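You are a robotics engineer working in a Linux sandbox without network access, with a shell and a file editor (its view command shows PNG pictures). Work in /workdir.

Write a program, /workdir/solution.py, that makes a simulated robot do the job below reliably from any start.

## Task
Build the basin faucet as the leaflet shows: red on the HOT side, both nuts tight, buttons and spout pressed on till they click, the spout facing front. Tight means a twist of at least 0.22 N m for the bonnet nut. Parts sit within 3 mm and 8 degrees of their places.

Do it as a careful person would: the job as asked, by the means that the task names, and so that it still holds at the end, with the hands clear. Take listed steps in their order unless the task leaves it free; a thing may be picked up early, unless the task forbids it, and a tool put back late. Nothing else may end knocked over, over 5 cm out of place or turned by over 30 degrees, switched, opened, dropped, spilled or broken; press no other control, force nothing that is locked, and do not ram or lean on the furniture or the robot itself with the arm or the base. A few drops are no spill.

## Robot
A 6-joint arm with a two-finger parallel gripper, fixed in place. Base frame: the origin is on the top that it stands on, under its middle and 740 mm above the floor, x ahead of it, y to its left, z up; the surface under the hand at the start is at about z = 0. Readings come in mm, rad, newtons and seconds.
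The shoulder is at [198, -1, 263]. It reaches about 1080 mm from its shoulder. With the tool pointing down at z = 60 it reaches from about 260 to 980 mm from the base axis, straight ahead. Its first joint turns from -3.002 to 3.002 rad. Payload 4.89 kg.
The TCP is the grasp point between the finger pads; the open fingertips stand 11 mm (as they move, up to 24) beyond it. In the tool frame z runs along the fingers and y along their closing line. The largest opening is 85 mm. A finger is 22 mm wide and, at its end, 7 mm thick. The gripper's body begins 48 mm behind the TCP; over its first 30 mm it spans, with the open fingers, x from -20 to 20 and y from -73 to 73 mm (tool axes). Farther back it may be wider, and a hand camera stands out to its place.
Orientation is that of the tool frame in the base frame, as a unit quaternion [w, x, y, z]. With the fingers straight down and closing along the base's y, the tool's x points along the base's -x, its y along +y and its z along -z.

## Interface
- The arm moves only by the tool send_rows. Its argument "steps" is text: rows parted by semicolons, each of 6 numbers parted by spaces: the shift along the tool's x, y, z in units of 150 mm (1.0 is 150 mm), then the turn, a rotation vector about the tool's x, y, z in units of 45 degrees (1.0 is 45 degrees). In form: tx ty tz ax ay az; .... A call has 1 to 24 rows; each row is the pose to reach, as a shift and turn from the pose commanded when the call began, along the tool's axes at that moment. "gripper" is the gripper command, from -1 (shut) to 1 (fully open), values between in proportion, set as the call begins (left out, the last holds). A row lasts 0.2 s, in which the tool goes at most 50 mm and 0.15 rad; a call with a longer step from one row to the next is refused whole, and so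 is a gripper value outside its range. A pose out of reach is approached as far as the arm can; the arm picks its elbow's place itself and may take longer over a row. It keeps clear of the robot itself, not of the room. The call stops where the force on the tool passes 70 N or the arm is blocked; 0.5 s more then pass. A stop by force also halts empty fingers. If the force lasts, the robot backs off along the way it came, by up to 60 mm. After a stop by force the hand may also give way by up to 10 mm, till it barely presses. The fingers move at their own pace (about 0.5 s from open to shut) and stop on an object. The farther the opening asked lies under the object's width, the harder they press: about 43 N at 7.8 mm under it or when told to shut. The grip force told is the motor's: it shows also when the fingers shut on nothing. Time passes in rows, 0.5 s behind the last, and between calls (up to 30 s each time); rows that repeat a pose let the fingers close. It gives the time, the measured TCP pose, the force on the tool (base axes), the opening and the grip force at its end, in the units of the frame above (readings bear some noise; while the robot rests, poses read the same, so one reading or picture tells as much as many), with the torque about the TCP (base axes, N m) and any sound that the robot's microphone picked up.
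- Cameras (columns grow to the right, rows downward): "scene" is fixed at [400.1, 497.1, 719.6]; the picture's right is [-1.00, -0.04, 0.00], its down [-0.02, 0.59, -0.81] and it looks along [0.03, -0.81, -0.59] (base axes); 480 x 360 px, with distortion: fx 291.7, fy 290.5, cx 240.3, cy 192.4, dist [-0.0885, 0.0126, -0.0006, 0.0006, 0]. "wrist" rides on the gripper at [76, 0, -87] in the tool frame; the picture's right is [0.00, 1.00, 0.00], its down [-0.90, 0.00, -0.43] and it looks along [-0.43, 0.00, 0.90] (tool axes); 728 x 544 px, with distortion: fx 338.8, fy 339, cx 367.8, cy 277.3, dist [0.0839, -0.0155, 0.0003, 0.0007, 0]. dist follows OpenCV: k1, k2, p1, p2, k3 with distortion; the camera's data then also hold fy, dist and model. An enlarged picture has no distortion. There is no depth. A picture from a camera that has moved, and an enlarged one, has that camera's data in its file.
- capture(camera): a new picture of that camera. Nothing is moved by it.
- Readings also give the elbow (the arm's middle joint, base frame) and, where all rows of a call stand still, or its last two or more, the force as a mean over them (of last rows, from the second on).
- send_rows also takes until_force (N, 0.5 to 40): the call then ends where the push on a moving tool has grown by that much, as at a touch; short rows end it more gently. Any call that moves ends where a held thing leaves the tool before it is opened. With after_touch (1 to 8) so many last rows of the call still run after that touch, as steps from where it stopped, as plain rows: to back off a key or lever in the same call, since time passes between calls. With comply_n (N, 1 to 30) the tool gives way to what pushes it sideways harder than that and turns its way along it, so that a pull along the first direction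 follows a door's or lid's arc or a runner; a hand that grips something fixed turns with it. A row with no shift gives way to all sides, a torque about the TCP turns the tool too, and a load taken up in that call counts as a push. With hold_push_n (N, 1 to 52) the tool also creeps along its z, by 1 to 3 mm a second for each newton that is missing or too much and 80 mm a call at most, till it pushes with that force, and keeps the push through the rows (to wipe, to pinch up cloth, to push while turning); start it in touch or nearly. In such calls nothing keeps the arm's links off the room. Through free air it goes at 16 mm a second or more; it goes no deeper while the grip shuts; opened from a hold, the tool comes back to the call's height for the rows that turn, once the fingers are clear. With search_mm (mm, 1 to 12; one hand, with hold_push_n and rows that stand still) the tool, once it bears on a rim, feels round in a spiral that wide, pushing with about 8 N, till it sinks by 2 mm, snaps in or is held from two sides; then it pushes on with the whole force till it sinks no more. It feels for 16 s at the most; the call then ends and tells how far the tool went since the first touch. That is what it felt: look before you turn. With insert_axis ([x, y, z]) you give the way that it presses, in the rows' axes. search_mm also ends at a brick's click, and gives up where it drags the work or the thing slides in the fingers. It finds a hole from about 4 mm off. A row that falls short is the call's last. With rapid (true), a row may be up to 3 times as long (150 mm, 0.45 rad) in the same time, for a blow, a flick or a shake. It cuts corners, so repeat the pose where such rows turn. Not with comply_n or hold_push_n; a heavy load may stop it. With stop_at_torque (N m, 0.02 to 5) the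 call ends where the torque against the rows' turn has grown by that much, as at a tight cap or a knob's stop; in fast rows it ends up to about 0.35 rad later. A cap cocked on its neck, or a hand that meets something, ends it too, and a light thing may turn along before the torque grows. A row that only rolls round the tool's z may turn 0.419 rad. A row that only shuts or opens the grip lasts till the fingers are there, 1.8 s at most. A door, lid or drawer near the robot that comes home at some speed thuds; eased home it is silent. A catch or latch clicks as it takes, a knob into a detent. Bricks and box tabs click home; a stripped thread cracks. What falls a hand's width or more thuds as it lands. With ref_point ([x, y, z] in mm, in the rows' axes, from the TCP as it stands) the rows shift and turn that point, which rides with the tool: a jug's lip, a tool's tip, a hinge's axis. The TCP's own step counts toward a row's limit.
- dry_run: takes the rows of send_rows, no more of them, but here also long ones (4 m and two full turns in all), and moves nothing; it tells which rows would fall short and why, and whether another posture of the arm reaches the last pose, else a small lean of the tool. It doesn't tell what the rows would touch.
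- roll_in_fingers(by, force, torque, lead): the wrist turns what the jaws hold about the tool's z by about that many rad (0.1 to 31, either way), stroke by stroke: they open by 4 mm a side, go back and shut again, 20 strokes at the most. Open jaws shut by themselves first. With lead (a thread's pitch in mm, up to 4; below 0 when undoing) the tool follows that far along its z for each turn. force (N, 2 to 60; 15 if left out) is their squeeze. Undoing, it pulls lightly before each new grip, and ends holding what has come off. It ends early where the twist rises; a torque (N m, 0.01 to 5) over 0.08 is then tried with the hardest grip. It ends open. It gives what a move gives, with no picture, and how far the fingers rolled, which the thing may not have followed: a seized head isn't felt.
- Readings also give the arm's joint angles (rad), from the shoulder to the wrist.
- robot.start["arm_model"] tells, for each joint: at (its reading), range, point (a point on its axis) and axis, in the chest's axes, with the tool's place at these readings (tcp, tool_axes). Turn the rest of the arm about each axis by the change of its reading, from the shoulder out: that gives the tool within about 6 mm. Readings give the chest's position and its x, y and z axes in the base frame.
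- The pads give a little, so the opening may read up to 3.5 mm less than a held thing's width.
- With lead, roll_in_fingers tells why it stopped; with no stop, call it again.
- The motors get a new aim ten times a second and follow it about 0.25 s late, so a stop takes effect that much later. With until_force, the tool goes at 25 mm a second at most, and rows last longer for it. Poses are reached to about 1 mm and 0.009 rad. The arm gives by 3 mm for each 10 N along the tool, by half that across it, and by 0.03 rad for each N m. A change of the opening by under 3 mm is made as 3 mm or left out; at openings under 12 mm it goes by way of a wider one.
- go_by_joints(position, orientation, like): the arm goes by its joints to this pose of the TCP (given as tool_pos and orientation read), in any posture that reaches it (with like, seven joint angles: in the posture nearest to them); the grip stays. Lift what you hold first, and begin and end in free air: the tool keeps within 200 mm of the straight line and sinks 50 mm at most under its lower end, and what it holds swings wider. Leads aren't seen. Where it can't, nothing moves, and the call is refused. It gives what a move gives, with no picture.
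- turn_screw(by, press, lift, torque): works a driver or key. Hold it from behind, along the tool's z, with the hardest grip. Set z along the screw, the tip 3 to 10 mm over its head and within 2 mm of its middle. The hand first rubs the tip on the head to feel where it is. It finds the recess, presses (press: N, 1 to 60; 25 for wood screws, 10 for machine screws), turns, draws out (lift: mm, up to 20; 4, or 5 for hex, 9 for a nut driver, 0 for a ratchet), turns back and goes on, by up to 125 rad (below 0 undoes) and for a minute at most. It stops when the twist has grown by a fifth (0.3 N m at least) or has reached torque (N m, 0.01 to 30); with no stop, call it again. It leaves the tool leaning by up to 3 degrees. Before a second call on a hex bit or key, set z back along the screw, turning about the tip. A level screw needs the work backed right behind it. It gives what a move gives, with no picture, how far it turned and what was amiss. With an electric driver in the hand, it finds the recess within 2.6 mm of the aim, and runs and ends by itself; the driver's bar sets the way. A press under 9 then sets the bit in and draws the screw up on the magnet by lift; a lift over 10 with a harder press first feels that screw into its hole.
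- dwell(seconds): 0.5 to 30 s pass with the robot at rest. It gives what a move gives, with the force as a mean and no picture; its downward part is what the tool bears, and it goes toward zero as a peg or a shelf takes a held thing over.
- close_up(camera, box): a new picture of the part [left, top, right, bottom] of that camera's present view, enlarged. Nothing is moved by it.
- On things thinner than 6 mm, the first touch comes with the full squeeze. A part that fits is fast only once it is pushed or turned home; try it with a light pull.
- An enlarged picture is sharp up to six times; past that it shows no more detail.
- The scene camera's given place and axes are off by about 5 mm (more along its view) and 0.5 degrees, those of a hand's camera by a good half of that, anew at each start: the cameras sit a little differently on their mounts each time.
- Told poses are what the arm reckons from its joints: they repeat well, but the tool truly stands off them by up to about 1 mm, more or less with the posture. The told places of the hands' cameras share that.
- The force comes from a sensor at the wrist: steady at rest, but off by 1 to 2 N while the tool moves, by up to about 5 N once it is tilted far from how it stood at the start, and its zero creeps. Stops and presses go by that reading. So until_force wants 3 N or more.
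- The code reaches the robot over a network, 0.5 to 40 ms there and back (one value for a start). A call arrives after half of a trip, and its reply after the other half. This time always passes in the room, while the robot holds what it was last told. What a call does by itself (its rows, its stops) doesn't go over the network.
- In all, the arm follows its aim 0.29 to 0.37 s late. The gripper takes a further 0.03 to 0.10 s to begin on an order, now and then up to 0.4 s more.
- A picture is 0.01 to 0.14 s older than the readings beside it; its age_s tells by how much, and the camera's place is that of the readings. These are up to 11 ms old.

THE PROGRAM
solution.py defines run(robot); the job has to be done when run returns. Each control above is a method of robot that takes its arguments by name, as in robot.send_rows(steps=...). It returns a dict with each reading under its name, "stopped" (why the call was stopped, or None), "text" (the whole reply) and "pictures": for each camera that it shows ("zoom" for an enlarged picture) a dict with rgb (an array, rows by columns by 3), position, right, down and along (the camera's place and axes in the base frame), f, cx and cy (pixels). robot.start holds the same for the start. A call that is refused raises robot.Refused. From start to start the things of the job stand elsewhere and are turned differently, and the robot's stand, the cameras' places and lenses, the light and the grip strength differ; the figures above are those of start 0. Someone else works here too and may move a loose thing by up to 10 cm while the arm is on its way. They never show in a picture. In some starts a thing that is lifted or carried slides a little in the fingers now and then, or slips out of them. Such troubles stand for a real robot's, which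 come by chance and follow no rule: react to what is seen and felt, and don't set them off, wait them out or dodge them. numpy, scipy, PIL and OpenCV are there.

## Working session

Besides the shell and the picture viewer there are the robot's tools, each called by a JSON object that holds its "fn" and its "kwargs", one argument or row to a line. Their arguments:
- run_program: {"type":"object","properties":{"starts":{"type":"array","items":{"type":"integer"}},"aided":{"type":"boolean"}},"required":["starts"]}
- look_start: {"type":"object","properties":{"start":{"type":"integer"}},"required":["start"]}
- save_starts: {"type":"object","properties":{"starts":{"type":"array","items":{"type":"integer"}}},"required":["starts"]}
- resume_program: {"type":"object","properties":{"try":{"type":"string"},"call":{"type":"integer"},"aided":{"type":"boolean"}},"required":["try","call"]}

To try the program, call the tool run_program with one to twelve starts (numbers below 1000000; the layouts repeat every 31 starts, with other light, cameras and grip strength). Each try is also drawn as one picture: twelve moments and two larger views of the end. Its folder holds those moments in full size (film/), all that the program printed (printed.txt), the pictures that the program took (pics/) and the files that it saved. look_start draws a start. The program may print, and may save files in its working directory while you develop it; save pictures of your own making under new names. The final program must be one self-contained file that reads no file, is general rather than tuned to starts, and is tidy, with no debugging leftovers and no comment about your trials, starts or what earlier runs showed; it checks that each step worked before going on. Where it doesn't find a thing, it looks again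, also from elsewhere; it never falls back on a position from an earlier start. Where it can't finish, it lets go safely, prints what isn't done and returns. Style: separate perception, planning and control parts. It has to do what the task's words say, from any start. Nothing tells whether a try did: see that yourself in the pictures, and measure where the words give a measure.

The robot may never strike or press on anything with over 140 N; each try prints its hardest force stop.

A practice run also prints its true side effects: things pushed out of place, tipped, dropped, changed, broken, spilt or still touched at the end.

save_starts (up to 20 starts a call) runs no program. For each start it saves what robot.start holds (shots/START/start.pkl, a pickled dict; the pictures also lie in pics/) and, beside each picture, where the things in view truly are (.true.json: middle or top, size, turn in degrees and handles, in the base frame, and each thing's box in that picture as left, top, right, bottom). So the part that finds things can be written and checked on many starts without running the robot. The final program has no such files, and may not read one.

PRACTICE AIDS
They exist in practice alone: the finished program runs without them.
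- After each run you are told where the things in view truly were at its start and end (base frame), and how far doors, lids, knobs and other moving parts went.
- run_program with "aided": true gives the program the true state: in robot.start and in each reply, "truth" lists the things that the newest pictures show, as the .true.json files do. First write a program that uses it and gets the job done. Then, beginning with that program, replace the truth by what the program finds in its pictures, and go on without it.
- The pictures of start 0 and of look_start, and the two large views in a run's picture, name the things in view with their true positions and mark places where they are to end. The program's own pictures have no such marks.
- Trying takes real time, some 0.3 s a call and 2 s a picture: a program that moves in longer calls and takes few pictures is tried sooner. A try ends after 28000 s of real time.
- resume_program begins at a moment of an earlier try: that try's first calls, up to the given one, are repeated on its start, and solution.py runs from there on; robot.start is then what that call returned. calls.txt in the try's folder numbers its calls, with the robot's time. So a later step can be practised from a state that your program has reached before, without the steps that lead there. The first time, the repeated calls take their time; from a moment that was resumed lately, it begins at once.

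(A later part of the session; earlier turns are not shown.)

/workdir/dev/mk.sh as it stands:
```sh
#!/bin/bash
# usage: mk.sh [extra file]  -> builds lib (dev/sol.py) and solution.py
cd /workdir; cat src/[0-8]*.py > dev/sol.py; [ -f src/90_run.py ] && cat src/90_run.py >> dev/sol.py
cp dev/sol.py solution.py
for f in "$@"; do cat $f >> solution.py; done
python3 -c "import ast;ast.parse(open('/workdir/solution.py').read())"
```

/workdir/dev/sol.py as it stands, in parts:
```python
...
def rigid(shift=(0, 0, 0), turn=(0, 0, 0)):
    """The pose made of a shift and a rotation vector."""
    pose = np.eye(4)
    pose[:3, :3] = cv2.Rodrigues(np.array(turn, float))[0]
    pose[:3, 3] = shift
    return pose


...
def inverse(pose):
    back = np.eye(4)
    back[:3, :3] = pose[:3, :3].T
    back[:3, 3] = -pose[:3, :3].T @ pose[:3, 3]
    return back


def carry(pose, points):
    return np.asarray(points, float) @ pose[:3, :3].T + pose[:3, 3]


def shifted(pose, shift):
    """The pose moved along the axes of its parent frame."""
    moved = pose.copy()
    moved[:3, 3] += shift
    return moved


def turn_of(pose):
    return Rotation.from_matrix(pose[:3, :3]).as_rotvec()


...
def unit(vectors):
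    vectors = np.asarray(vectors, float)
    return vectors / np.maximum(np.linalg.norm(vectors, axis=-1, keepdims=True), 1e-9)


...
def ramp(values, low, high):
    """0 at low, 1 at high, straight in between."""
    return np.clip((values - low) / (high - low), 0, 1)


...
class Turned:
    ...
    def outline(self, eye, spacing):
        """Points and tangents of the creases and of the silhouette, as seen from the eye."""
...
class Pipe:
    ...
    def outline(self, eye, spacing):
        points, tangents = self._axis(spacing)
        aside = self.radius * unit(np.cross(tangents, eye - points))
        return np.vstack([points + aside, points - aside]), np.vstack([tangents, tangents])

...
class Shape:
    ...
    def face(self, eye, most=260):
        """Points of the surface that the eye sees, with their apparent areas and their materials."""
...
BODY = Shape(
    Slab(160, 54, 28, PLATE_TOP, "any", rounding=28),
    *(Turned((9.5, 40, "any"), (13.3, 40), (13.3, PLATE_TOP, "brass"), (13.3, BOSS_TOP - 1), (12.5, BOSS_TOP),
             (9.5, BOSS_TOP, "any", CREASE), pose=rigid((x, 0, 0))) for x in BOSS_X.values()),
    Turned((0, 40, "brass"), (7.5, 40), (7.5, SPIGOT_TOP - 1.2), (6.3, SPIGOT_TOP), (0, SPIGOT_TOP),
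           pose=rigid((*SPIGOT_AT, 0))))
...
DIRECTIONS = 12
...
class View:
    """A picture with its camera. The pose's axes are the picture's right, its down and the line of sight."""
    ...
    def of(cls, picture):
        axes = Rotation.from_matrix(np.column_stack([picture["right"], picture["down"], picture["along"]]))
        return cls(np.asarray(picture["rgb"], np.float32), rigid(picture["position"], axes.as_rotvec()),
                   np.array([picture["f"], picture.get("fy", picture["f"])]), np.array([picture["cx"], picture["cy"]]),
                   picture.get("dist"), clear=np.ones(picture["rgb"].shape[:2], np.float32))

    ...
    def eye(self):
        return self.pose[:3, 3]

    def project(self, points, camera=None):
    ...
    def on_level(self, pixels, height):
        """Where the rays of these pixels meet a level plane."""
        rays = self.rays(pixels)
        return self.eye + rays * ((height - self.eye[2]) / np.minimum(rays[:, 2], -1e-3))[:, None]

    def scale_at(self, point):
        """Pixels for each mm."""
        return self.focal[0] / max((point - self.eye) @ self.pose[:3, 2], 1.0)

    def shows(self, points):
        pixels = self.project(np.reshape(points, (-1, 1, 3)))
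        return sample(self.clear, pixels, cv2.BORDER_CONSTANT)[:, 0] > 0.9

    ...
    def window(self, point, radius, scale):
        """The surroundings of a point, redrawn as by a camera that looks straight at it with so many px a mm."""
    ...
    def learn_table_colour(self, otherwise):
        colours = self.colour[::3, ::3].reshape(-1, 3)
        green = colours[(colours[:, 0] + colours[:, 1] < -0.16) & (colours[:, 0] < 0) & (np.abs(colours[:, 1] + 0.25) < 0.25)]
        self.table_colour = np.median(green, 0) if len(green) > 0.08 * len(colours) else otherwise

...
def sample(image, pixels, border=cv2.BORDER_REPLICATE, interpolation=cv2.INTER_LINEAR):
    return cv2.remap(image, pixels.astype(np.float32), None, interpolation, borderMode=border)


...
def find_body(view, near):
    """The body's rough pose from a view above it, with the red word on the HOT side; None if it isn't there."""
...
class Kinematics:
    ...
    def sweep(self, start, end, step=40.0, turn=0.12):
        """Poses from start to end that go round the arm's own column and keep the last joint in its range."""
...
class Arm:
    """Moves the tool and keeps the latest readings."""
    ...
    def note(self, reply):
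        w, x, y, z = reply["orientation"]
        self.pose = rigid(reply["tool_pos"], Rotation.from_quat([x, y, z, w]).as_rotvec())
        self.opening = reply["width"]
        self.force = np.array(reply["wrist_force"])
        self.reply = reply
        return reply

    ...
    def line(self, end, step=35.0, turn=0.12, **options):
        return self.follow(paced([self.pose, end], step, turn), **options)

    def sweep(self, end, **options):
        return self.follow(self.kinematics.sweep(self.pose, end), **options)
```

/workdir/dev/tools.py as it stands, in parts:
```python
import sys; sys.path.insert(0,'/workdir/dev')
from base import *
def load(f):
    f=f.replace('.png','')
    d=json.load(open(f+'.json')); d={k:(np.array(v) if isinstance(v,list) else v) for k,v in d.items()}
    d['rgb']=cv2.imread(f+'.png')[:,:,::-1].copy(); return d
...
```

{"fn": "run_program", "kwargs": {
  "starts": [31,47],
  "aided": true
}}

```text
start 31: the program ran to its end; ended at 77 s after 52 calls; force stops 0; side effects: none; picture: runs/007_start31/film.png
truly, at the start (base frame, mm): valve cartridge middle [609.0, -323.0, 38.0], turned 36.0 degrees; trim cover middle [640.0, -164.0, 17.0], turned 74.0 degrees; cross handle middle [332.0, -367.0, 9.0], turned -95.0 degrees; valve cartridge middle [869.0, -200.0, 37.0], turned -72.0 degrees; trim cover middle [438.0, -461.0, 17.0], turned 66.0 degrees; cross handle middle [604.0, -389.0, 9.0], turned 7.0 degrees; spout seal middle [718.0, -347.0, 5.0], turned -136.0 degrees; lift rod middle [872.0, -306.0, 63.0], turned 155.0 degrees; bonnet nut middle [708.0, -75.0, 7.0], turned 42.0 degrees; index button middle [288.0, -469.0, 8.0], turned 112.0 degrees; bonnet nut middle [841.0, -130.0, 7.0], turned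 -161.0 degrees; index button middle [470.0, -374.0, 8.0], turned 136.0 degrees; swan spout middle [806.0, -321.0, 98.0], turned -25.0 degrees
truly, at the end (base frame, mm): valve cartridge middle [609.0, -323.0, 38.0], turned 36.0 degrees; trim cover middle [640.0, -164.0, 17.0], turned 74.0 degrees; cross handle middle [332.0, -367.0, 9.0], turned -95.0 degrees; valve cartridge middle [869.0, -200.0, 37.0], turned -72.0 degrees; trim cover middle [438.0, -461.0, 17.0], turned 66.0 degrees; cross handle middle [604.0, -389.0, 9.0], turned 7.0 degrees; spout seal middle [718.0, -347.0, 5.0], turned -136.0 degrees; lift rod middle [872.0, -306.0, 63.0], turned 155.0 degrees; bonnet nut middle [708.0, -75.0, 7.0], turned 42.0 degrees; index button middle [288.0, -469.0, 8.0], turned 112.0 degrees; bonnet nut middle [841.0, -130.0, 7.0], turned -161.0 degrees; index button middle [470.0, -374.0, 8.0], turned 136.0 degrees; swan spout middle [806.0, -321.0, 98.0], turned -25.0 degrees; valve rack middle [896.0, -317.0, 22.0], turned 155.0 degrees
go True None [-0.4 -0.1  0.8] [ 0.002  0.001 -0.002] 0.002
[[-1.0000000e+00 -1.2246468e-16  0.0000000e+00  5.5200000e+02]
 [ 1.2246468e-16 -1.0000000e+00  0.0000000e+00 -2.5800000e+02]
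 [ 0.0000000e+00  0.0000000e+00  1.0000000e+00  0.0000000e+00]
 [ 0.0000000e+00  0.0000000e+00  0.0000000e+00  1.0000000e+00]]
go True None [-0.4  0.  -0.2] [-0.001 -0.002  0.004] 0.0
go True None [1.  0.1 0.4] [-0.    -0.     0.001] -0.001
go True None [-0.7  0.2 -0.7] [ 0.004  0.003 -0.   ] -0.001
go True None [-0.3  0.3  0.3] [-0.002 -0.004 -0.002] 0.0
go True None [-0.1 -0.   0.1] [ 0.004 -0.004  0.005] -0.002
go True None [ 0.3 -0.   0.4] [ 0.007 -0.004 -0.002] 0.001
go True None [-0.6 -0.5 -1.5] [-0.001  0.007  0.003] -0.001
go True None [ 0.9  1.5 -1.1] [-0.007 -0.001 -0.006] -0.0
go True None [ 1.3 -0.8 -1.5] [-0.    -0.003 -0.   ] -0.001
go True None [ 0.5  1.2 -0.1] [ 0.001 -0.007  0.001] 0.001
go True None [-0.5 -0.5  2.6] [0.001 0.01  0.003] 0.0
go True None [ 1.3 -0.3  0.3] [ 0.003 -0.003  0.003] 0.0
go True None [-2.4  0.1  0.5] [-0.003 -0.    -0.007] 0.0
go True None [-1.   1.1  0.4] [ 0.001 -0.004  0.006] 0.0
go True None [-1.3 -0.3  1.4] [-0.006  0.003 -0.006] -0.002
go True None [-1.2  0.7  0.9] [0.006 0.003 0.006] 0.0
go True None [0.7 0.1 0. ] [ 0.003 -0.    -0.006] -0.001
go True None [-1.2 -0.  -0.4] [-0.001 -0.004  0.003] -0.002
go True None [ 0.2 -0.2 -0.7] [-0.006  0.003 -0.003] 0.001
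go True None [ 2.6 -1.  -1.7] [0.001 0.004 0.003] -0.0
go True None [-0.1  0.1  3. ] [ 0.004 -0.007 -0.003] 0.001
go True None [ 0.7 -0.9  1.5] [-0.001  0.001  0.003] -0.001
go True None [ 0.   0.6 -0.4] [ 0.    -0.003  0.003] -0.001
go True None [ 0.4 -0.  -0.3] [ 0.     0.006 -0.006] 0.001

start 47: the program ran to its end; ended at 76 s after 52 calls; force stops 0; side effects: none; picture: runs/007_start47/film.png
truly, at the start (base frame, mm): valve cartridge middle [23.0, 838.0, 37.0], turned 56.0 degrees; trim cover middle [264.0, 298.0, 17.0], turned -107.0 degrees; cross handle middle [380.0, 516.0, 9.0], turned -30.0 degrees; valve cartridge middle [193.0, 672.0, 14.0], turned -100.0 degrees; trim cover middle [147.0, 482.0, 17.0], turned -14.0 degrees; cross handle middle [268.0, 378.0, 9.0], turned -1.0 degrees; spout seal middle [351.0, 677.0, 5.0], turned -108.0 degrees; lift rod middle [346.0, 863.0, 63.0], turned -96.0 degrees; bonnet nut middle [175.0, 764.0, 7.0], turned 74.0 degrees; index button middle [449.0, 197.0, 8.0], turned -66.0 degrees; bonnet nut middle [161.0, 827.0, 7.0], turned -104.0 degrees; index button middle [366.0, 343.0, 8.0], turned 118.0 degrees; swan spout middle [382.0, 806.0, 98.0], turned 84.0 degrees; leaflet middle [572.0, 514.0, 133.0], turned -102.0 degrees
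truly, at the end (base frame, mm): valve cartridge middle [23.0, 838.0, 37.0], turned 56.0 degrees; trim cover middle [264.0, 298.0, 17.0], turned -107.0 degrees; cross handle middle [380.0, 516.0, 9.0], turned -30.0 degrees; valve cartridge middle [193.0, 672.0, 14.0], turned -100.0 degrees; trim cover middle [147.0, 482.0, 17.0], turned -14.0 degrees; cross handle middle [268.0, 378.0, 9.0], turned -1.0 degrees; spout seal middle [351.0, 677.0, 5.0], turned -108.0 degrees; lift rod middle [346.0, 863.0, 63.0], turned -96.0 degrees; bonnet nut middle [175.0, 764.0, 7.0], turned 74.0 degrees; index button middle [449.0, 197.0, 8.0], turned -66.0 degrees; bonnet nut middle [161.0, 827.0, 7.0], turned -104.0 degrees; index button middle [366.0, 343.0, 8.0], turned 118.0 degrees; swan spout middle [382.0, 806.0, 98.0], turned 84.0 degrees; valve rack middle [348.0, 889.0, 22.0], turned -96.0 degrees; leaflet middle [572.0, 514.0, 133.0], turned -102.0 degrees
go True None [-0.6  0.1  0.2] [ 0.002  0.001 -0.003] 0.002
[[-1.8369702e-16  1.0000000e+00  0.0000000e+00  2.6200000e+02]
 [-1.0000000e+00 -1.8369702e-16  0.0000000e+00  5.5100000e+02]
 [ 0.0000000e+00  0.0000000e+00  1.0000000e+00  0.0000000e+00]
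 [ 0.0000000e+00  0.0000000e+00  0.0000000e+00  1.0000000e+00]]
go True None [ 0.  -0.5 -0.3] [-0.004 -0.002  0.003] 0.001
go True None [-0.3  0.1  0.4] [-0.004 -0.     0.001] -0.001
go True None [ 0.1 -0.  -0.6] [ 0.    -0.007  0.001] 0.001
go True None [ 0.6 -0.1  0.2] [-0.008  0.002 -0.001] -0.001
go True None [ 0.4  0.3 -0.2] [ 0.003 -0.01  -0.001] -0.003
go True None [-0.5 -0.3  1.2] [0.006 0.004 0.002] -0.001
go True None [0.  0.5 0.4] [ 0.006 -0.004 -0.004] -0.001
go True None [-0.4 -1.8  1. ] [-0.006  0.002  0.006] 0.0
go True None [ 0.6 -0.2 -0.4] [-0.002  0.     0.002] -0.0
go True None [-124.4   30.8   -0.2] [ 0.004  0.    -0.014] -0.001
go True None [-0.3  0.2 -2. ] [ 0.     0.002 -0.002] 0.001
go True None [ 0.6 -1.   2.2] [-0.01   0.     0.002] 0.001
go True None [0.9 0.6 0.7] [ 0.006 -0.006 -0.002] 0.0
go True None [-0.6  0.5 -0.9] [ 0.002  0.006 -0.   ] 0.0
go True None [-0.2  0.   0.7] [ 0.004 -0.004 -0.002] 0.0
go True None [ 0.9 -0.6  0.9] [-0.006  0.004  0.002] -0.0
go True None [0.3 0.4 0.3] [0.    0.002 0.002] -0.0
go True None [-0.7 -1.  -0.2] [-0.    -0.006  0.004] 0.0
go True None [-0.1 -0.3 -0.8] [-0.    -0.    -0.006] -0.0
go True None [ 0.8 -0.9  0.5] [-0.002 -0.    -0.   ] -0.001
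go True None [-0.4  1.4  2.3] [ 0.006 -0.002  0.004] -0.0
go True None [-2.   0.3  1.9] [ 0.     0.002 -0.008] -0.002
go True None [-1.9 -0.9 -1.7] [0.004 0.002 0.004] 0.0
go True None [-0.1  0.9  0.1] [-0.008 -0.004  0.002] -0.001
```

```bash
cd /workdir; du -sh runs/*start31; cat runs/*start47/printed.txt | head -40
```

```text
44M	runs/007_start31
go True None [-0.6  0.1  0.2] [ 0.002  0.001 -0.003] 0.002
[[-1.8369702e-16  1.0000000e+00  0.0000000e+00  2.6200000e+02]
 [-1.0000000e+00 -1.8369702e-16  0.0000000e+00  5.5100000e+02]
 [ 0.0000000e+00  0.0000000e+00  1.0000000e+00  0.0000000e+00]
 [ 0.0000000e+00  0.0000000e+00  0.0000000e+00  1.0000000e+00]]
go True None [ 0.  -0.5 -0.3] [-0.004 -0.002  0.003] 0.001
go True None [-0.3  0.1  0.4] [-0.004 -0.     0.001] -0.001
go True None [ 0.1 -0.  -0.6] [ 0.    -0.007  0.001] 0.001
go True None [ 0.6 -0.1  0.2] [-0.008  0.002 -0.001] -0.001
go True None [ 0.4  0.3 -0.2] [ 0.003 -0.01  -0.001] -0.003
go True None [-0.5 -0.3  1.2] [0.006 0.004 0.002] -0.001
go True None [0.  0.5 0.4] [ 0.006 -0.004 -0.004] -0.001
go True None [-0.4 -1.8  1. ] [-0.006  0.002  0.006] 0.0
go True None [ 0.6 -0.2 -0.4] [-0.002  0.     0.002] -0.0
go True None [-124.4   30.8   -0.2] [ 0.004  0.    -0.014] -0.001
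go True None [-0.3  0.2 -2. ] [ 0.     0.002 -0.002] 0.001
go True None [ 0.6 -1.   2.2] [-0.01   0.     0.002] 0.001
go True None [0.9 0.6 0.7] [ 0.006 -0.006 -0.002] 0.0
go True None [-0.6  0.5 -0.9] [ 0.002  0.006 -0.   ] 0.0
go True None [-0.2  0.   0.7] [ 0.004 -0.004 -0.002] 0.0
go True None [ 0.9 -0.6  0.9] [-0.006  0.004  0.002] -0.0
go True None [0.3 0.4 0.3] [0.    0.002 0.002] -0.0
go True None [-0.7 -1.  -0.2] [-0.    -0.006  0.004] 0.0
go True None [-0.1 -0.3 -0.8] [-0.    -0.    -0.006] -0.0
go True None [ 0.8 -0.9  0.5] [-0.002 -0.    -0.   ] -0.001
go True None [-0.4  1.4  2.3] [ 0.006 -0.002  0.004] -0.0
go True None [-2.   0.3  1.9] [ 0.     0.002 -0.008] -0.002
go True None [-1.9 -0.9 -1.7] [0.004 0.002 0.004] 0.0
go True None [-0.1  0.9  0.1] [-0.008 -0.004  0.002] -0.001
```

```bash
cd /workdir; python3 - <<'EOF'
import pickle,sys; sys.path.insert(0,'dev')
from sol import *
log,truth,am=pickle.load(open('runs/007_start47/log.pkl','rb'))
print(log[8][1]['text']); print(log[9][1]['text'])
for tag,r,pic in log[:11]:
    w,x,y,z=r['orientation']; T=rigid(r['tool_pos'],Rotation.from_quat([x,y,z,w]).as_rotvec())
    M=inverse(T)@View.of(pic).pose; print(tag,M[:3,3].round(2),turn_of(M).round(4),pic['rgb'].shape,pic['f'],pic['age_s'])
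EOF
```

```text
time: 31.8
tool_pos: [380.7, 751.6, 359.0]
orientation: [-0.001, 0.003, 1.0, 0.003]
wrist_force: [-0.5, 0.2, 0.4]
moment: [-0.04, -0.07, 0.0]
width: 85.2
gripper_force: 0.0
joint angles: [1.002, 0.841, 0.0, 0.59, 1.435, 1.566, 1.007]
elbow: [225.1, 270.9, 546.1]
joints allow a turn about the tool's z of: [1.92, -4.014]
chest position: [-0.0, 0.1, 263.0]
chest axes: [[1.0, -0.0002, 0.0], [0.0002, 1.0, 0.0], [0.0, 0.0, 1.0]]
time: 34.8
tool_pos: [391.4, 320.8, 360.4]
orientation: [0.0, 0.001, 1.0, 0.001]
wrist_force: [-0.2, 0.5, -0.1]
moment: [-0.09, -0.03, -0.01]
width: 85.2
gripper_force: 0.1
joint angles: [0.473, -0.099, 0.0, 1.885, 1.787, 1.569, 0.475]
elbow: [19.1, -13.2, 686.1]
joints allow a turn about the tool's z of: [2.443, -3.491]
chest position: [-0.0, 0.1, 263.0]
chest axes: [[1.0, 0.0, 0.0], [0.0, 1.0, 0.0], [0.0, 0.0, 1.0]]
body [ 7.648e+01  2.000e-02 -8.691e+01] [-0.35   -0.3479  1.5414] (544, 728, 3) 338.8 0.018
calib [ 76.72   0.09 -86.95] [-0.3488 -0.3488  1.5418] (543, 728, 3) 1064.2 0.022
calib [ 77.09   0.72 -86.91] [-0.3476 -0.3495  1.5426] (543, 728, 3) 736.7 0.048
calib [ 76.25  -0.58 -86.75] [-0.3493 -0.3474  1.543 ] (543, 728, 3) 738.3 0.033
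calib [ 76.07   0.25 -86.73] [-0.3493 -0.3505  1.5434] (543, 728, 3) 738.5 0.04
calib [ 76.21   0.48 -86.83] [-0.3479 -0.3474  1.5442] (543, 728, 3) 1007.5 0.029
calib [ 7.698e+01  4.000e-02 -8.678e+01] [-0.348  -0.3498  1.5418] (543, 728, 3) 910.9 0.048
survey [ 76.85  -0.21 -86.91] [-0.3482 -0.3482  1.5438] (544, 728, 3) 338.8 0.023
survey [ 76.97  -0.24 -87.05] [-0.3483 -0.349   1.5422] (544, 728, 3) 338.8 0.049
survey [ 7.71e+01 -8.00e-02 -8.64e+01] [-0.3489 -0.3495  1.5426] (544, 728, 3) 338.8 0.024
survey [ 76.61  -0.17 -86.7 ] [-0.3474 -0.3479  1.5434] (544, 728, 3) 338.8 0.027
```

```bash
cd /workdir; cat > src/35_fit.py <<'EOF'
# =====================================================================================================================
# Perception: fitting models to pictures
# =====================================================================================================================

FINE_SCALE = 6.0


def drawn_outline(view, shape, pose):
    """The outline points that show, in the shape's frame, with their pixels and the outline's normals there."""
    points, tangents = shape.outline(carry(inverse(pose), view.eye))
    pixels = view.project(carry(pose, points))
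    along = unit(view.project(carry(pose, points + 0.1 * tangents)) - pixels)
    return points, pixels, along[:, ::-1] * [1, -1]


def patches(image, pixels, reach):
    """The squares of an image round these pixels."""
    size = 2 * reach + 1
    squares = np.lib.stride_tricks.sliding_window_view(np.pad(image, size), (size, size))
    columns, rows = (np.clip(pixels.round().astype(int) + size - reach, 0, np.array(squares.shape[1::-1]) - 1)).T
    return squares[rows, columns]


def likeness(window, shape, pose, reach):
    """How well edges and colours match the shape, for each shift of its image by up to so many pixels, and which
    share of it shows."""
    _, pixels, normals = drawn_outline(window, shape, pose)
    directions = np.round(np.arctan2(normals[:, 1], normals[:, 0]) / np.pi * DIRECTIONS).astype(int) % DIRECTIONS
    edges = sum(patches(window.edges[k] * window.clear, pixels[directions == k], reach).sum(0) for k in set(directions))
    shown = patches(window.clear, pixels, reach).sum(0)
    points, areas, materials = shape.face(carry(inverse(pose), window.eye))
    pixels, colours, weight = window.project(carry(pose, points)), 1.0, 0.0
    for material in set(materials) - {"any"}:
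        chosen = materials == material
        right, seen = (np.tensordot(areas[chosen], patches(image, pixels[chosen], reach), 1)
                       for image in (window.materials[material] * window.clear, window.clear))
        share = np.sqrt(areas[chosen].sum())
        colours, weight = colours * ((right + 0.5) / (seen + 1.0)) ** (share / 50), weight + share / 50
    return edges / np.maximum(shown, 0.6 * len(normals)) * colours ** (1 / weight), shown / len(normals)


def slide(window, shape, pose, reach):
    """Shifts a pose by up to so many mm across the line of sight to where it fits best, and returns the score and
    that pose, at its former height."""
    middle = carry(pose, shape.middle)
    span = max(1, round(reach * window.scale_at(middle)))
    scores = likeness(window, shape, pose, span)[0]
    row, column = np.unravel_index(scores.argmax(), scores.shape)
    spot = window.on_level(window.project(middle) + [column - span, row - span], middle[2])[0]
    return float(scores.max()), shifted(pose, spot - middle)


@dataclass
class Matches:
    """Outline points of a shape and the edges found for them in one view."""
    view: View
    points: np.ndarray
    pixels: np.ndarray
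    normals: np.ndarray
    weights: np.ndarray
    scale: float

    def misses(self, pose, camera=None):
        return ((self.view.project(carry(pose, self.points), camera) - self.pixels) * self.normals).sum(1) / self.scale


def match_edges(view, shape, pose, reach):
    points, pixels, normals = drawn_outline(view, shape, pose)
    scale = view.scale_at(carry(pose, shape.middle))
    shown = view.shows(carry(pose, points)) if len(points) else np.zeros(0, bool)
    points, pixels, normals = points[shown], pixels[shown], normals[shown]
    if not len(points):
        return Matches(view, points, pixels, normals, np.zeros(0), scale)
    span = max(2.0, reach * scale)
    steps = np.arange(-round(2 * span) - 2, round(2 * span) + 3) / 2
    across = pixels[:, None] + steps[:, None] * normals[:, None]
    colours = sum(sample(view.smooth, across + side * normals[:, None, ::-1] * [1, -1]) for side in (-1.5, 0, 1.5)) / 3
    change = colours[:, 2:] - colours[:, :-2]
    slope = np.linalg.norm(change - 0.3 * change.mean(2, keepdims=True), axis=2) / (colours.mean((1, 2))[:, None] + 25)
    before, here, after = slope[:, :-2], slope[:, 1:-1], slope[:, 2:]
    merit = np.sqrt(here) * np.exp(-0.7 * (steps[2:-2] / span) ** 2) * (here >= before) * (here > after)
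    best = np.arange(len(points)), merit.argmax(1)
    offset = steps[2:-2][best[1]] + np.clip(
        0.25 * (after[best] - before[best]) / (2 * here[best] - before[best] - after[best] + 1e-9), -0.25, 0.25)
    weights = ramp(here[best], 0.008, 0.04) * (merit[best] > 0)
    return Matches(view, points, pixels + offset[:, None] * normals, normals, weights, scale)


def robust_fit(misses, weights, spreads, tolerance):
    """Gauss-Newton from zero for parameters that are expected within these spreads; outliers lose their weight."""
    scaled, nudges = np.zeros(len(spreads)), 1e-4 * np.eye(len(spreads))
    miss = misses(scaled)
    slopes = np.column_stack([(misses(nudge * spreads) - miss) / 1e-4 for nudge in nudges])
    for _ in range(6):
        trust = weights / (1 + (miss / tolerance) ** 2) ** 2 / (3 * tolerance) ** 2
        scaled -= np.linalg.solve(slopes.T @ (trust[:, None] * slopes) + np.eye(len(spreads)),
                                  slopes.T @ (trust * miss) + scaled)
        miss = misses(scaled * spreads)
    return scaled * spreads


def refine(views, shape, pose, spreads, reach=1.5, pivot=None):
    """Fits a pose to the edges. It may shift and turn about the pivot's axes, each by about its spread. Returns
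    the share of the outline that was found, and the pose."""
    pivot = rigid(carry(pose, shape.middle)) if pivot is None else pivot
    spreads = np.array(spreads, float)
    for step in (reach, reach, reach / 2, min(reach / 3, 0.5), 0.35):
        matches = [match_edges(view, shape, pose, step) for view in views]
        weights = np.concatenate([found.weights for found in matches])
        if weights.sum() < 5:
            return 0.0, pose
        local = inverse(pivot) @ pose

        def moved(change):
            return pivot @ rigid(change[:3], change[3:]) @ local

        def misses(change):
            return np.concatenate([found.misses(moved(change)) for found in matches])

        change = robust_fit(misses, weights, spreads, 0.4 * step)
        pose = moved(change)
    close = max(0.25, 0.7 / min(found.scale for found in matches))
    return float((weights * (np.abs(misses(change)) < close)).mean()), pose


def adjust_camera(views, body):
    """Fits the body's pose together with a correction of the hand camera's mounting to views from several sides."""
    mount = np.eye(4)
    singles = []
    for view in views:
        middle = carry(body, BODY.middle)
        rough = max((slide(view.window(middle, 110, 1.3), BODY, body @ rigid(turn=angle * Z), 16)
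                     for angle in np.radians([-4, -2, 0, 2, 4])), key=lambda found: found[0])[1]
        singles.append(refine([view], BODY, rough, (3, 3, 5, 0.01, 0.01, 0.03), 2.0)[1])
    spreads = np.array([4, 4, 4, 0.01, 0.01, 0.01, 10, 10, 0.5, 0.002, 0.002, 0.05])
    for reach, tolerance in ((0.6, 5.0), (0.6, 0.4), (0.5, 0.25)):
        matches = [match_edges(view, BODY, single, reach) for view, single in zip(views, singles)]

        def misses(change):
            pose = body @ rigid(change[6:9], change[9:])
            return np.concatenate([found.misses(pose, found.view.pose @ mount @ rigid(change[:3], change[3:6]))
                                   for found in matches])

        change = robust_fit(misses, np.concatenate([found.weights for found in matches]), spreads, tolerance)
        error = float(np.median(np.abs(misses(change))))
        mount, body = mount @ rigid(change[:3], change[3:6]), body @ rigid(change[6:9], change[9:])
    return error, mount, body


EOF
cat > dev/vis.py <<'EOF'
import sys,pickle,time,json,glob; sys.path.insert(0,'/workdir/dev')
from sol import *
np.set_printoptions(suppress=True,linewidth=200,precision=3)
def toolpose(r):
    w,x,y,z=r['orientation']; return rigid(r['tool_pos'],Rotation.from_quat([x,y,z,w]).as_rotvec())
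def draw(view,items,gain=1.0):
    m=np.ascontiguousarray(np.clip(view.rgb*gain*(0.5+0.5*view.clear[...,None]),0,255).astype(np.uint8)[:,:,::-1])
    for it in items:
        shape,pose=it[:2]; col=it[2] if len(it)>2 else (255,0,255)
        _,px,_=drawn_outline(view,shape,pose)
        for p in px: cv2.circle(m,tuple(np.round(p*16).astype(int)),10,col,-1,cv2.LINE_AA,4)
    return m
def grid(ims,cols,out='/workdir/v/a.png'):
    h=max(m.shape[0] for m in ims); w=max(m.shape[1] for m in ims)
    ims=[np.pad(m,((0,h-m.shape[0]+2),(0,w-m.shape[1]+2),(0,0))) for m in ims]
    while len(ims)%cols: ims.append(ims[0]*0)
    cv2.imwrite(out,np.vstack([np.hstack(ims[r:r+cols]) for r in range(0,len(ims),cols)]))
def label(m,t): cv2.putText(m,t,(2,12),0,0.42,(0,0,0),3);cv2.putText(m,t,(2,12),0,0.42,(0,255,255),1); return m
DEF=np.array([-0.13,-0.26,4.9])
EOF
dev/mk.sh; cat > /tmp/m.py <<'EOF'
import sys; sys.path.insert(0,'/workdir/dev')
from vis import *
ims=[]
for run in ('007_start31','007_start47'):
  log,truth,am=pickle.load(open(f'runs/{run}/log.pkl','rb'))
  if run[-2:]=='47': print(log[10][1]['text'])
  v0=View.of(log[0][2]); v0.learn_table_colour(DEF)
  body0=find_body(v0,toolpose(log[0][1])[:3,3])
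  for mode in ('cam','tool'):
    views=[]
    for tag,r,pic in log[1:7]:
        v=View.of(pic); v.learn_table_colour(v0.table_colour); views.append(v)
        if mode=='tool': v.pose[:3,3]=r['tool_pos']+v.pose[:3,:3]@(inverse(toolpose(log[0][1]))@v0.pose)[:3,:3].T@np.array([76.5,0,-86.85])
    t=time.time(); err,mount,body=adjust_camera(views,body0)
    print(mode,round(err,3),mount[:3,3],turn_of(mount),body[:3,3],turn_of(inverse(body0)@body),time.time()-t)
    for v in views:
        v.pose=v.pose@mount
        s,p=refine([v],BODY,body,(3,3,3,0,0,0.03),0.8); print('   ',round(s,2),p[:3,3]-body[:3,3],turn_of(inverse(body)@p))
  ims+=[draw(v.window(carry(body,[0,0,60]),90,5.5),[(BODY,body)])[200:-200] for v in views[2:4]]
grid(ims,2)
EOF
python3 /tmp/m.py
```

```text
cam 0.125 [ 0.409 -0.471 -1.729] [ 0.004 -0.007  0.004] [ 549.277 -257.694   -0.042] [ 0.    -0.001 -0.   ] 1.6821470260620117
    0.79 [ 0.04  -0.087 -0.16 ] [-0.    -0.    -0.001]
    0.76 [-0.07  -0.128 -0.085] [-0.    -0.    -0.003]
    0.82 [ 0.321 -0.072  0.031] [0. 0. 0.]
    0.79 [ 0.034  0.065 -0.056] [0.    0.    0.001]
    0.86 [ 0.224  0.07  -0.579] [0. 0. 0.]
    0.68 [-0.15   0.059  0.121] [0.    0.    0.002]
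tool 0.116 [ 0.067 -0.272 -1.67 ] [ 0.004 -0.006  0.006] [ 549.749 -258.161   -0.055] [ 0.    -0.001 -0.001] 1.6443397998809814
    0.79 [ 0.04  -0.071 -0.045] [-0.    -0.    -0.001]
    0.75 [ 0.043 -0.016  0.323] [-0.    -0.    -0.003]
    0.83 [-0.045 -0.057  0.035] [0. 0. 0.]
    0.78 [ 0.05  -0.066  0.122] [0.    0.    0.001]
    0.85 [ 0.15   0.074 -0.475] [0. 0. 0.]
    0.69 [-0.1    0.106  0.368] [0.    0.    0.002]
time: 36.5
tool_pos: [216.4, 351.8, 360.2]
orientation: [0.0, -0.007, 1.0, -0.002]
wrist_force: [0.0, -0.1, 0.3]
moment: [0.01, -0.01, -0.01]
width: 85.2
gripper_force: 0.1
joint angles: [0.799, -0.297, 0.0, 2.039, 1.738, 1.573, 0.785]
elbow: [-32.1, -84.0, 669.1]
out of reach, approached as far as the arm can: row 5 (row 5: the arm would meet the robot's body; short by 13.0 mm and 0.0 rad)
joints allow a turn about the tool's z of: [2.269, -3.84]
chest position: [-0.0, 0.1, 263.0]
chest axes: [[1.0, 0.0001, 0.0], [-0.0001, 1.0, 0.0], [0.0, 0.0, 1.0]]
cam 0.161 [ 0.018 -0.711 -4.559] [-0.002  0.006  0.008] [259.305 550.1    -0.111] [ 0.001  0.001 -0.   ] 1.5232250690460205
    0.75 [-0.05  -0.263  0.994] [ 0. -0. -0.]
    0.63 [-0.208 -0.462  1.011] [ 0.    -0.    -0.001]
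    0.67 [-0.009  0.088  0.916] [-0.     0.     0.004]
    0.76 [0.112 0.14  0.645] [ 0.    -0.    -0.001]
    0.74 [ 0.132 -0.778  1.124] [-0.     0.     0.001]
    0.66 [0.042 0.171 0.247] [-0.     0.     0.003]
tool 0.153 [ 0.706 -1.391 -4.342] [-0.004  0.003  0.007] [259.9   550.149  -0.095] [ 0.001 -0.    -0.001] 1.5328688621520996
    0.73 [-0.02  -0.107  0.511] [-0.    -0.    -0.001]
    0.63 [-0.014 -0.267  0.691] [-0.    -0.    -0.002]
    0.68 [-0.102  0.428  0.831] [0.    0.    0.004]
    0.77 [0.031 0.065 0.329] [-0. -0. -0.]
    0.76 [ 0.12  -0.761  1.163] [0.    0.    0.001]
    0.65 [-0.006  0.127  0.298] [0.    0.    0.004]
```

View /workdir/v/a.png

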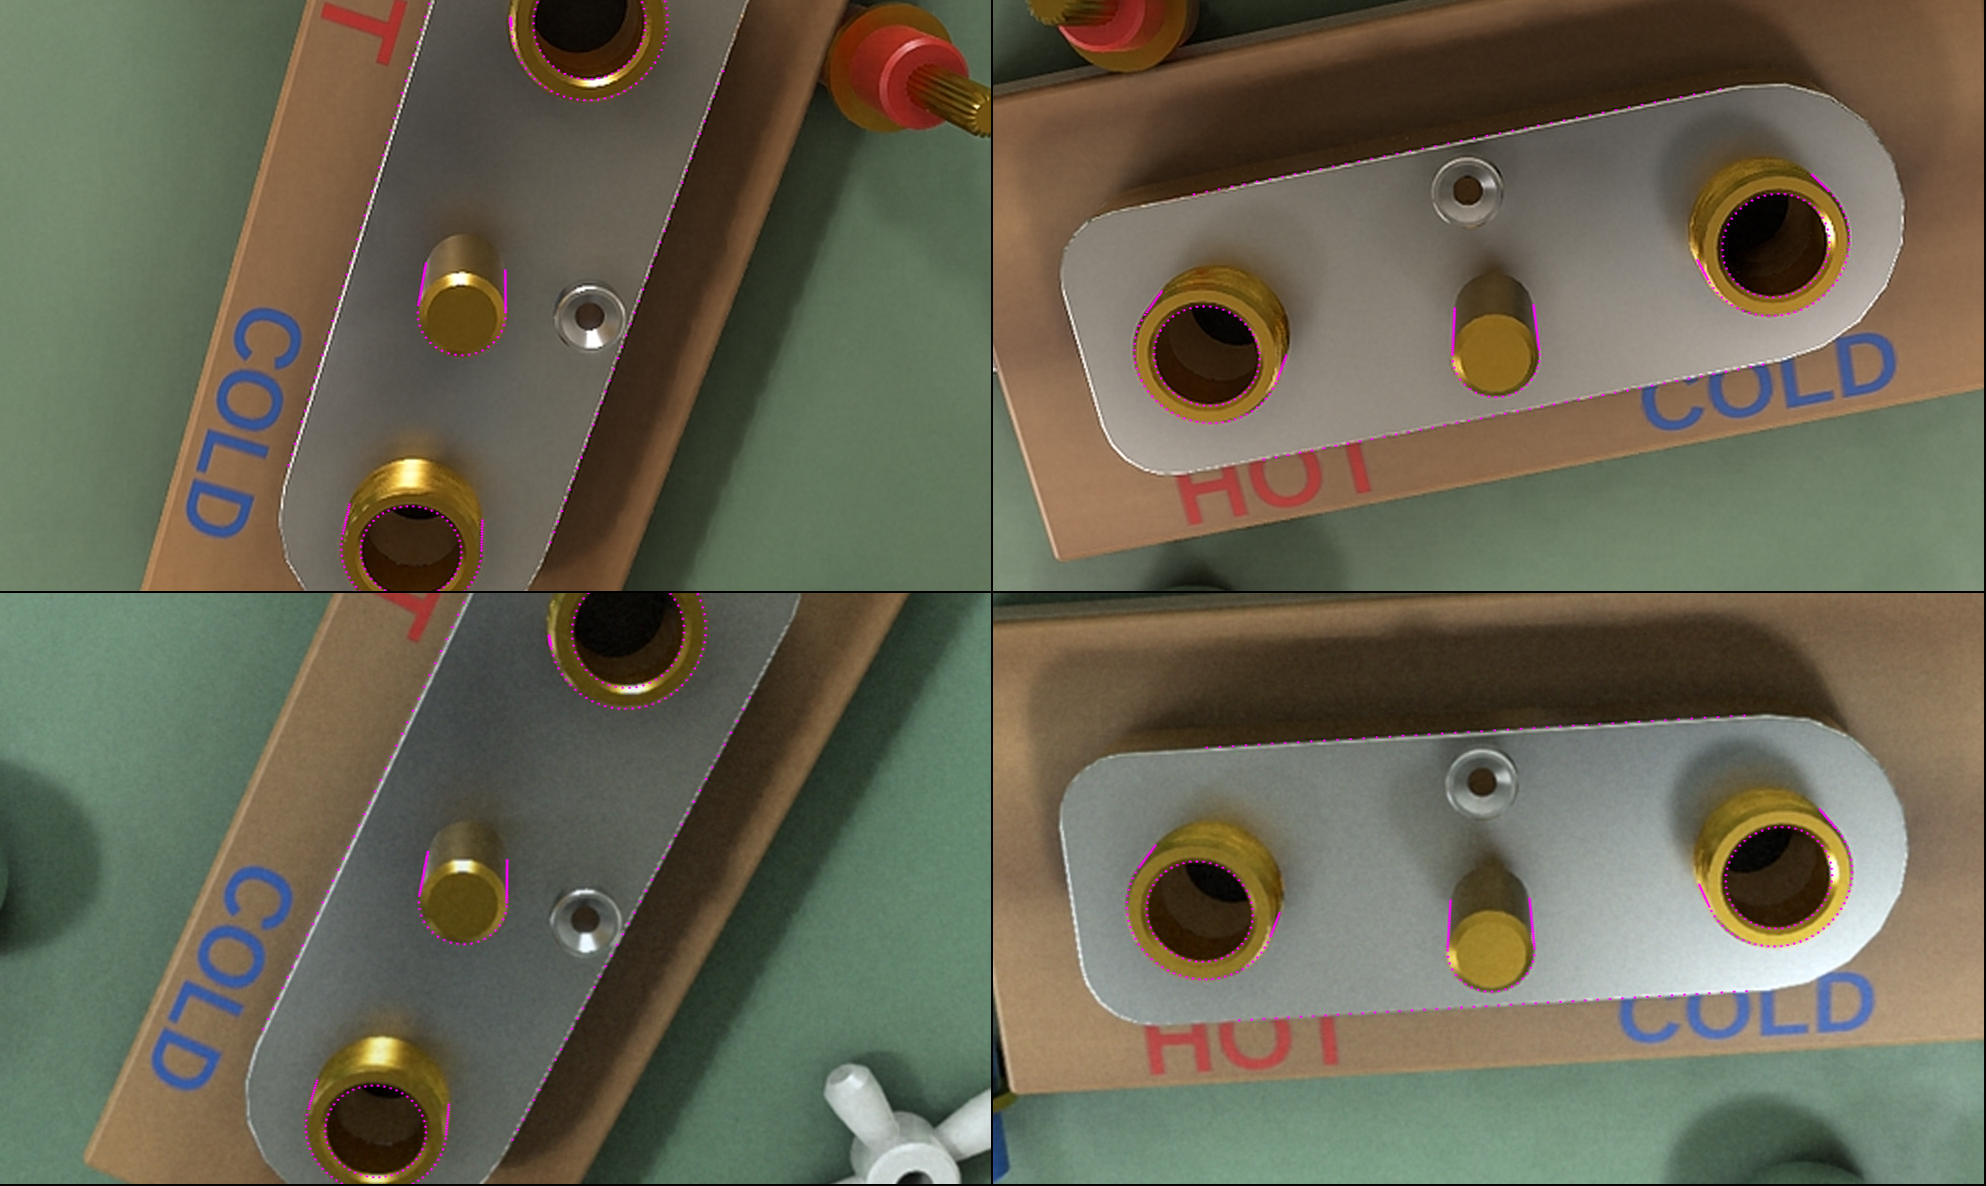

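```bash
cd /workdir; cat > dev/t1.py <<'EOF'
import pickle
np.set_printoptions(suppress=True,linewidth=200,precision=3)
def run(robot):
    arm = Arm(robot); kin = arm.kinematics
    log = []
    def zoom():
        r = robot.close_up(camera='wrist', box=[208, 90, 528, 330])
        log.append(({k: v for k, v in arm.reply.items() if k not in ('pictures', 'truth')}, r['pictures']['zoom']))
        return (inverse(arm.pose) @ View.of(r['pictures']['zoom']).pose)[:3,3].round(2)
    def err(tag, p, pic=True):
        print(tag, (arm.pose[:3,3]-p[:3,3]).round(2), turn_of(arm.pose@inverse(p)).round(4), arm.force, zoom() if pic else '')
    p = kin.pose([549,-258,230], -Z, 0.0)
    arm.sweep(p); err('sweep', p)
    arm.note(robot.dwell(seconds=1)); err('dwell', p)
    arm.note(robot.dwell(seconds=1)); err('dwell', p)
    for i in range(3):
        arm.rows([p]); err('fix', p)
    for d in ([0.3,0,0],[0.3,0,0],[0,0.3,0],[0,0.3,0],[-0.6,-0.6,0],[0,0,-30],[0,0,30]):
        p = shifted(p, d); arm.line(p); err(f'step {d}', p)
    for roll in (0.7, 1.4, 2.1, 2.8, -0.7, -1.4, -2.1, -2.8):
        p = kin.pose([549,-258,230], -Z, roll)
        arm.sweep(p); err(f'roll {roll}', p, False); arm.rows([p]); err('   fix', p)
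    for z in (330, 280, 200):
        p = kin.pose([549,-258,z], -Z, -2.8)
        arm.sweep(p); err(f'z {z}', p, False); arm.rows([p]); err('   fix', p)
    for k in range(4):
        r = arm.note(robot.send_rows(steps='0 0 0 0 0 0')); err('zero', p, False)
    pickle.dump(log, open('log.pkl', 'wb'))
EOF
dev/mk.sh dev/t1.py
```

```text
(no output)
```

{"fn": "run_program", "kwargs": {
  "starts": [31],
  "aided": true
}}

```text
start 31: the program ran to its end; ended at 54 s after 64 calls; force stops 0; side effects: none; picture: runs/008_start31/film.png
truly, at the start (base frame, mm): valve cartridge middle [609.0, -323.0, 38.0], turned 36.0 degrees; trim cover middle [640.0, -164.0, 17.0], turned 74.0 degrees; cross handle middle [332.0, -367.0, 9.0], turned -95.0 degrees; valve cartridge middle [869.0, -200.0, 37.0], turned -72.0 degrees; trim cover middle [438.0, -461.0, 17.0], turned 66.0 degrees; cross handle middle [604.0, -389.0, 9.0], turned 7.0 degrees; spout seal middle [718.0, -347.0, 5.0], turned -136.0 degrees; lift rod middle [872.0, -306.0, 63.0], turned 155.0 degrees; bonnet nut middle [708.0, -75.0, 7.0], turned 42.0 degrees; index button middle [288.0, -469.0, 8.0], turned 112.0 degrees; bonnet nut middle [841.0, -130.0, 7.0], turned -161.0 degrees; index button middle [470.0, -374.0, 8.0], turned 136.0 degrees; swan spout middle [806.0, -321.0, 98.0], turned -25.0 degrees
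truly, at the end (base frame, mm): valve cartridge middle [609.0, -323.0, 38.0], turned 36.0 degrees; trim cover middle [640.0, -164.0, 17.0], turned 74.0 degrees; cross handle middle [332.0, -367.0, 9.0], turned -95.0 degrees; valve cartridge middle [869.0, -200.0, 37.0], turned -72.0 degrees; trim cover middle [438.0, -461.0, 17.0], turned 66.0 degrees; cross handle middle [604.0, -389.0, 9.0], turned 7.0 degrees; spout seal middle [718.0, -347.0, 5.0], turned -136.0 degrees; lift rod middle [872.0, -306.0, 63.0], turned 155.0 degrees; bonnet nut middle [708.0, -75.0, 7.0], turned 42.0 degrees; index button middle [288.0, -469.0, 8.0], turned 112.0 degrees; index button middle [470.0, -374.0, 8.0], turned 136.0 degrees; swan spout middle [806.0, -321.0, 98.0], turned -25.0 degrees; leaflet middle [544.0, -608.0, 133.0], turned 179.0 degrees; valve rack middle [896.0, -317.0, 22.0], turned 155.0 degrees
0.3, 0, 0] [ 0.4 -0.5  0.3] [ 0.003 -0.003  0.   ] [0.  0.4 0.7] [ 76.97  -0.1  -86.74]
step [0.3, 0, 0] [ 0.3  0.7 -0.8] [ 0.003 -0.003  0.   ] [0.6 0.4 0.3] [ 76.69  -0.12 -86.74]
step [0, 0.3, 0] [ 0.3 -0.6  0.5] [-0.006  0.007  0.   ] [-0.4  1.   0. ] [ 76.68  -0.36 -86.43]
step [0, 0.3, 0] [-0.5  0.1  0.3] [ 0.    -0.004  0.   ] [0.4 0.2 0.2] [ 76.88  -0.05 -86.93]
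step [-0.6, -0.6, 0] [-0.4 -0.2 -0.8] [0.003 0.003 0.   ] [0.2 0.2 0.2] [ 76.72   0.15 -86.86]
step [0, 0, -30] [-0.4 -0.2  0.5] [-0.004  0.001  0.   ] [-0.1  0.5  0.3] [ 76.83   0.18 -86.91]
step [0, 0, 30] [ 1.1  0.4 -1.3] [ 0.002 -0.005  0.   ] [0.  0.4 0.1] [ 76.6   -0.12 -86.78]
roll 0.7 [ 0.1 -0.5  0.6] [ 0.001  0.002 -0.003] [0.3 0.6 0.4] 
   fix [-0.7  0.9  0.5] [ 0.001  0.002 -0.003] [ 0.  -0.2  0.4] [ 76.68  -0.34 -86.68]
roll 1.4 [0.  0.2 0.1] [-0.004 -0.     0.006] [0.  0.2 0.2] 
   fix [0.  0.2 0.2] [-0.004 -0.    -0.001] [0.4 0.3 0.2] [ 76.22  -0.46 -86.68]
roll 2.1 [-0.4 -1.  -0.2] [ 0.004  0.001 -0.   ] [ 0.5 -0.3  0.5] 
   fix [ 1.   0.3 -0.1] [ 0.004  0.001 -0.   ] [0.3 0.6 0. ] [ 76.17  -0.54 -86.55]
roll 2.8 [-0.4 -0.1  0.4] [-0.002  0.002  0.   ] [0.2 0.5 0.2] 
   fix [-0.4 -0.1  0.4] [-0.005 -0.005  0.   ] [0.1 0.3 0. ] [ 76.06   0.14 -86.5 ]
roll -0.7 [-0.1 -0.3 -0.4] [0.004 0.002 0.   ] [0.3 0.8 0.2] 
   fix [-0.1 -0.4  0.4] [ 0.004  0.002 -0.002] [ 0.2  0.8 -0.1] [ 76.42   0.41 -86.84]
roll -1.4 [ 0.3  0.8 -0.1] [-0.006 -0.    -0.005] [ 0.6  0.3 -0.1] 
   fix [-0.1 -0.4  0.1] [ 0.003 -0.003  0.005] [ 0.   0.4 -0.1] [ 76.41   0.25 -86.64]
roll -2.1 [0.1 0.3 0. ] [-0.005  0.003  0.001] [ 0.4  0.5 -0.2] 
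   fix [ 0.1  0.3 -0.1] [ 0.006 -0.001 -0.002] [ 0.1  0.3 -0.1] [ 76.2    0.12 -86.83]
roll -2.8 [ 0.3 -0.7 -0.1] [-0.     0.    -0.001] [0.8 0.7 0.1] 
   fix [-0.5  0.7  0. ] [-0.003 -0.001 -0.002] [0.3 0.7 0. ] [ 75.94   0.43 -86.39]
z 330 [-0.1 -0.3  0.1] [-0.003 -0.001 -0.002] [-0.3  0.5  0. ] 
   fix [ 0.  -0.5 -0.1] [ 0.    -0.    -0.002] [-0.2  0.4  0. ] [ 75.62   0.1  -86.9 ]
z 280 [0.4 0.2 0.3] [0.002 0.003 0.006] [0.  0.1 0.4] 
   fix [-0.7  0.7  0.1] [-0.001 -0.006 -0.003] [0.6 0.7 0.1] [ 75.77   0.35 -86.69]
z 200 [ 0.3  0.  -0.4] [0.002 0.003 0.001] [0.1 1.1 0.3] 
   fix [0.2 0.  0. ] [0.002 0.003 0.006] [0.6 0.5 0. ] [ 76.09   0.45 -86.86]
zero [0.2 0.  0. ] [0.002 0.003 0.006] [0.5 0.6 0. ] 
zero [0.2 0.  0. ] [0.002 0.003 0.006] [0.6 0.4 0. ] 
zero [0.2 0.  0. ] [0.002 0.003 0.006] [ 0.6  0.3 -0.2] 
zero [0.2 0.  0. ] [0.002 0.003 0.006] [0.6 0.5 0. ]
```

```bash
cd /workdir; cat > /tmp/m.py <<'EOF'
import sys; sys.path.insert(0,'/workdir/dev')
from vis import *
log=pickle.load(open(glob.glob('runs/008*/log.pkl')[0],'rb'))
body0=rigid((549.5,-258,0),(0,0,np.pi))
for mode in ('cam','tool'):
    views=[]
    for r,pic in log:
        v=View.of(pic); v.learn_table_colour(DEF); views.append(v)
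        if mode=='tool': v.pose[:3,3]=r['tool_pos']+v.pose[:3,:3]@rigid(turn=[-0.3485,-0.3485,1.5428])[:3,:3].T@np.array([76.5,0,-86.85])
    err,mount,body=adjust_camera(views[12:],body0)
    print(mode,round(err,3),mount[:3,3],turn_of(mount),body[:3,3],turn_of(inverse(body0)@body))
    out=[]
    for v in views:
        v.pose=v.pose@mount
        s,p=refine([v],BODY,body,(3,3,0,0,0,0.03),0.8); out.append((p[:2,3]-body[:2,3]).round(2))
    print(np.array(out).T)
EOF
python3 /tmp/m.py
```

```text
cam 0.123 [-0.512  1.537 -1.775] [ 0.011 -0.004  0.007] [ 549.292 -257.745   -0.081] [-0.001 -0.001 -0.001]
[[-0.28 -0.18 -0.18 -0.1  -0.04 -0.09  0.11  0.05 -0.    0.02 -0.04  0.04 -0.07  0.16 -0.07  0.07 -0.04  0.11  0.21  0.23 -0.18 -0.08 -0.25 -0.33]
 [ 0.14  0.05  0.07 -0.01 -0.11  0.   -0.13 -0.05 -0.19 -0.01  0.11 -0.18 -0.08  0.08 -0.   -0.03  0.01  0.03 -0.   -0.07  0.08  0.04  0.02 -0.02]]
tool 0.125 [-0.726  0.725 -1.624] [ 0.008 -0.001 -0.002] [ 549.718 -258.103   -0.111] [-0.001 -0.001  0.007]
[[-0.09 -0.13 -0.14 -0.15  0.04 -0.07  0.1  -0.07  0.32  0.03 -0.12 -0.17 -0.1   0.19 -0.05  0.07 -0.12  0.03  0.02 -0.08  0.05 -0.06 -0.03 -0.02]
 [-0.29 -0.22 -0.22 -0.14 -0.18 -0.13 -0.15  0.1  -0.16 -0.23 -0.16 -0.36 -0.03 -0.08  0.11 -0.08  0.04 -0.09  0.1   0.06  0.01 -0.   -0.   -0.03]]
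```

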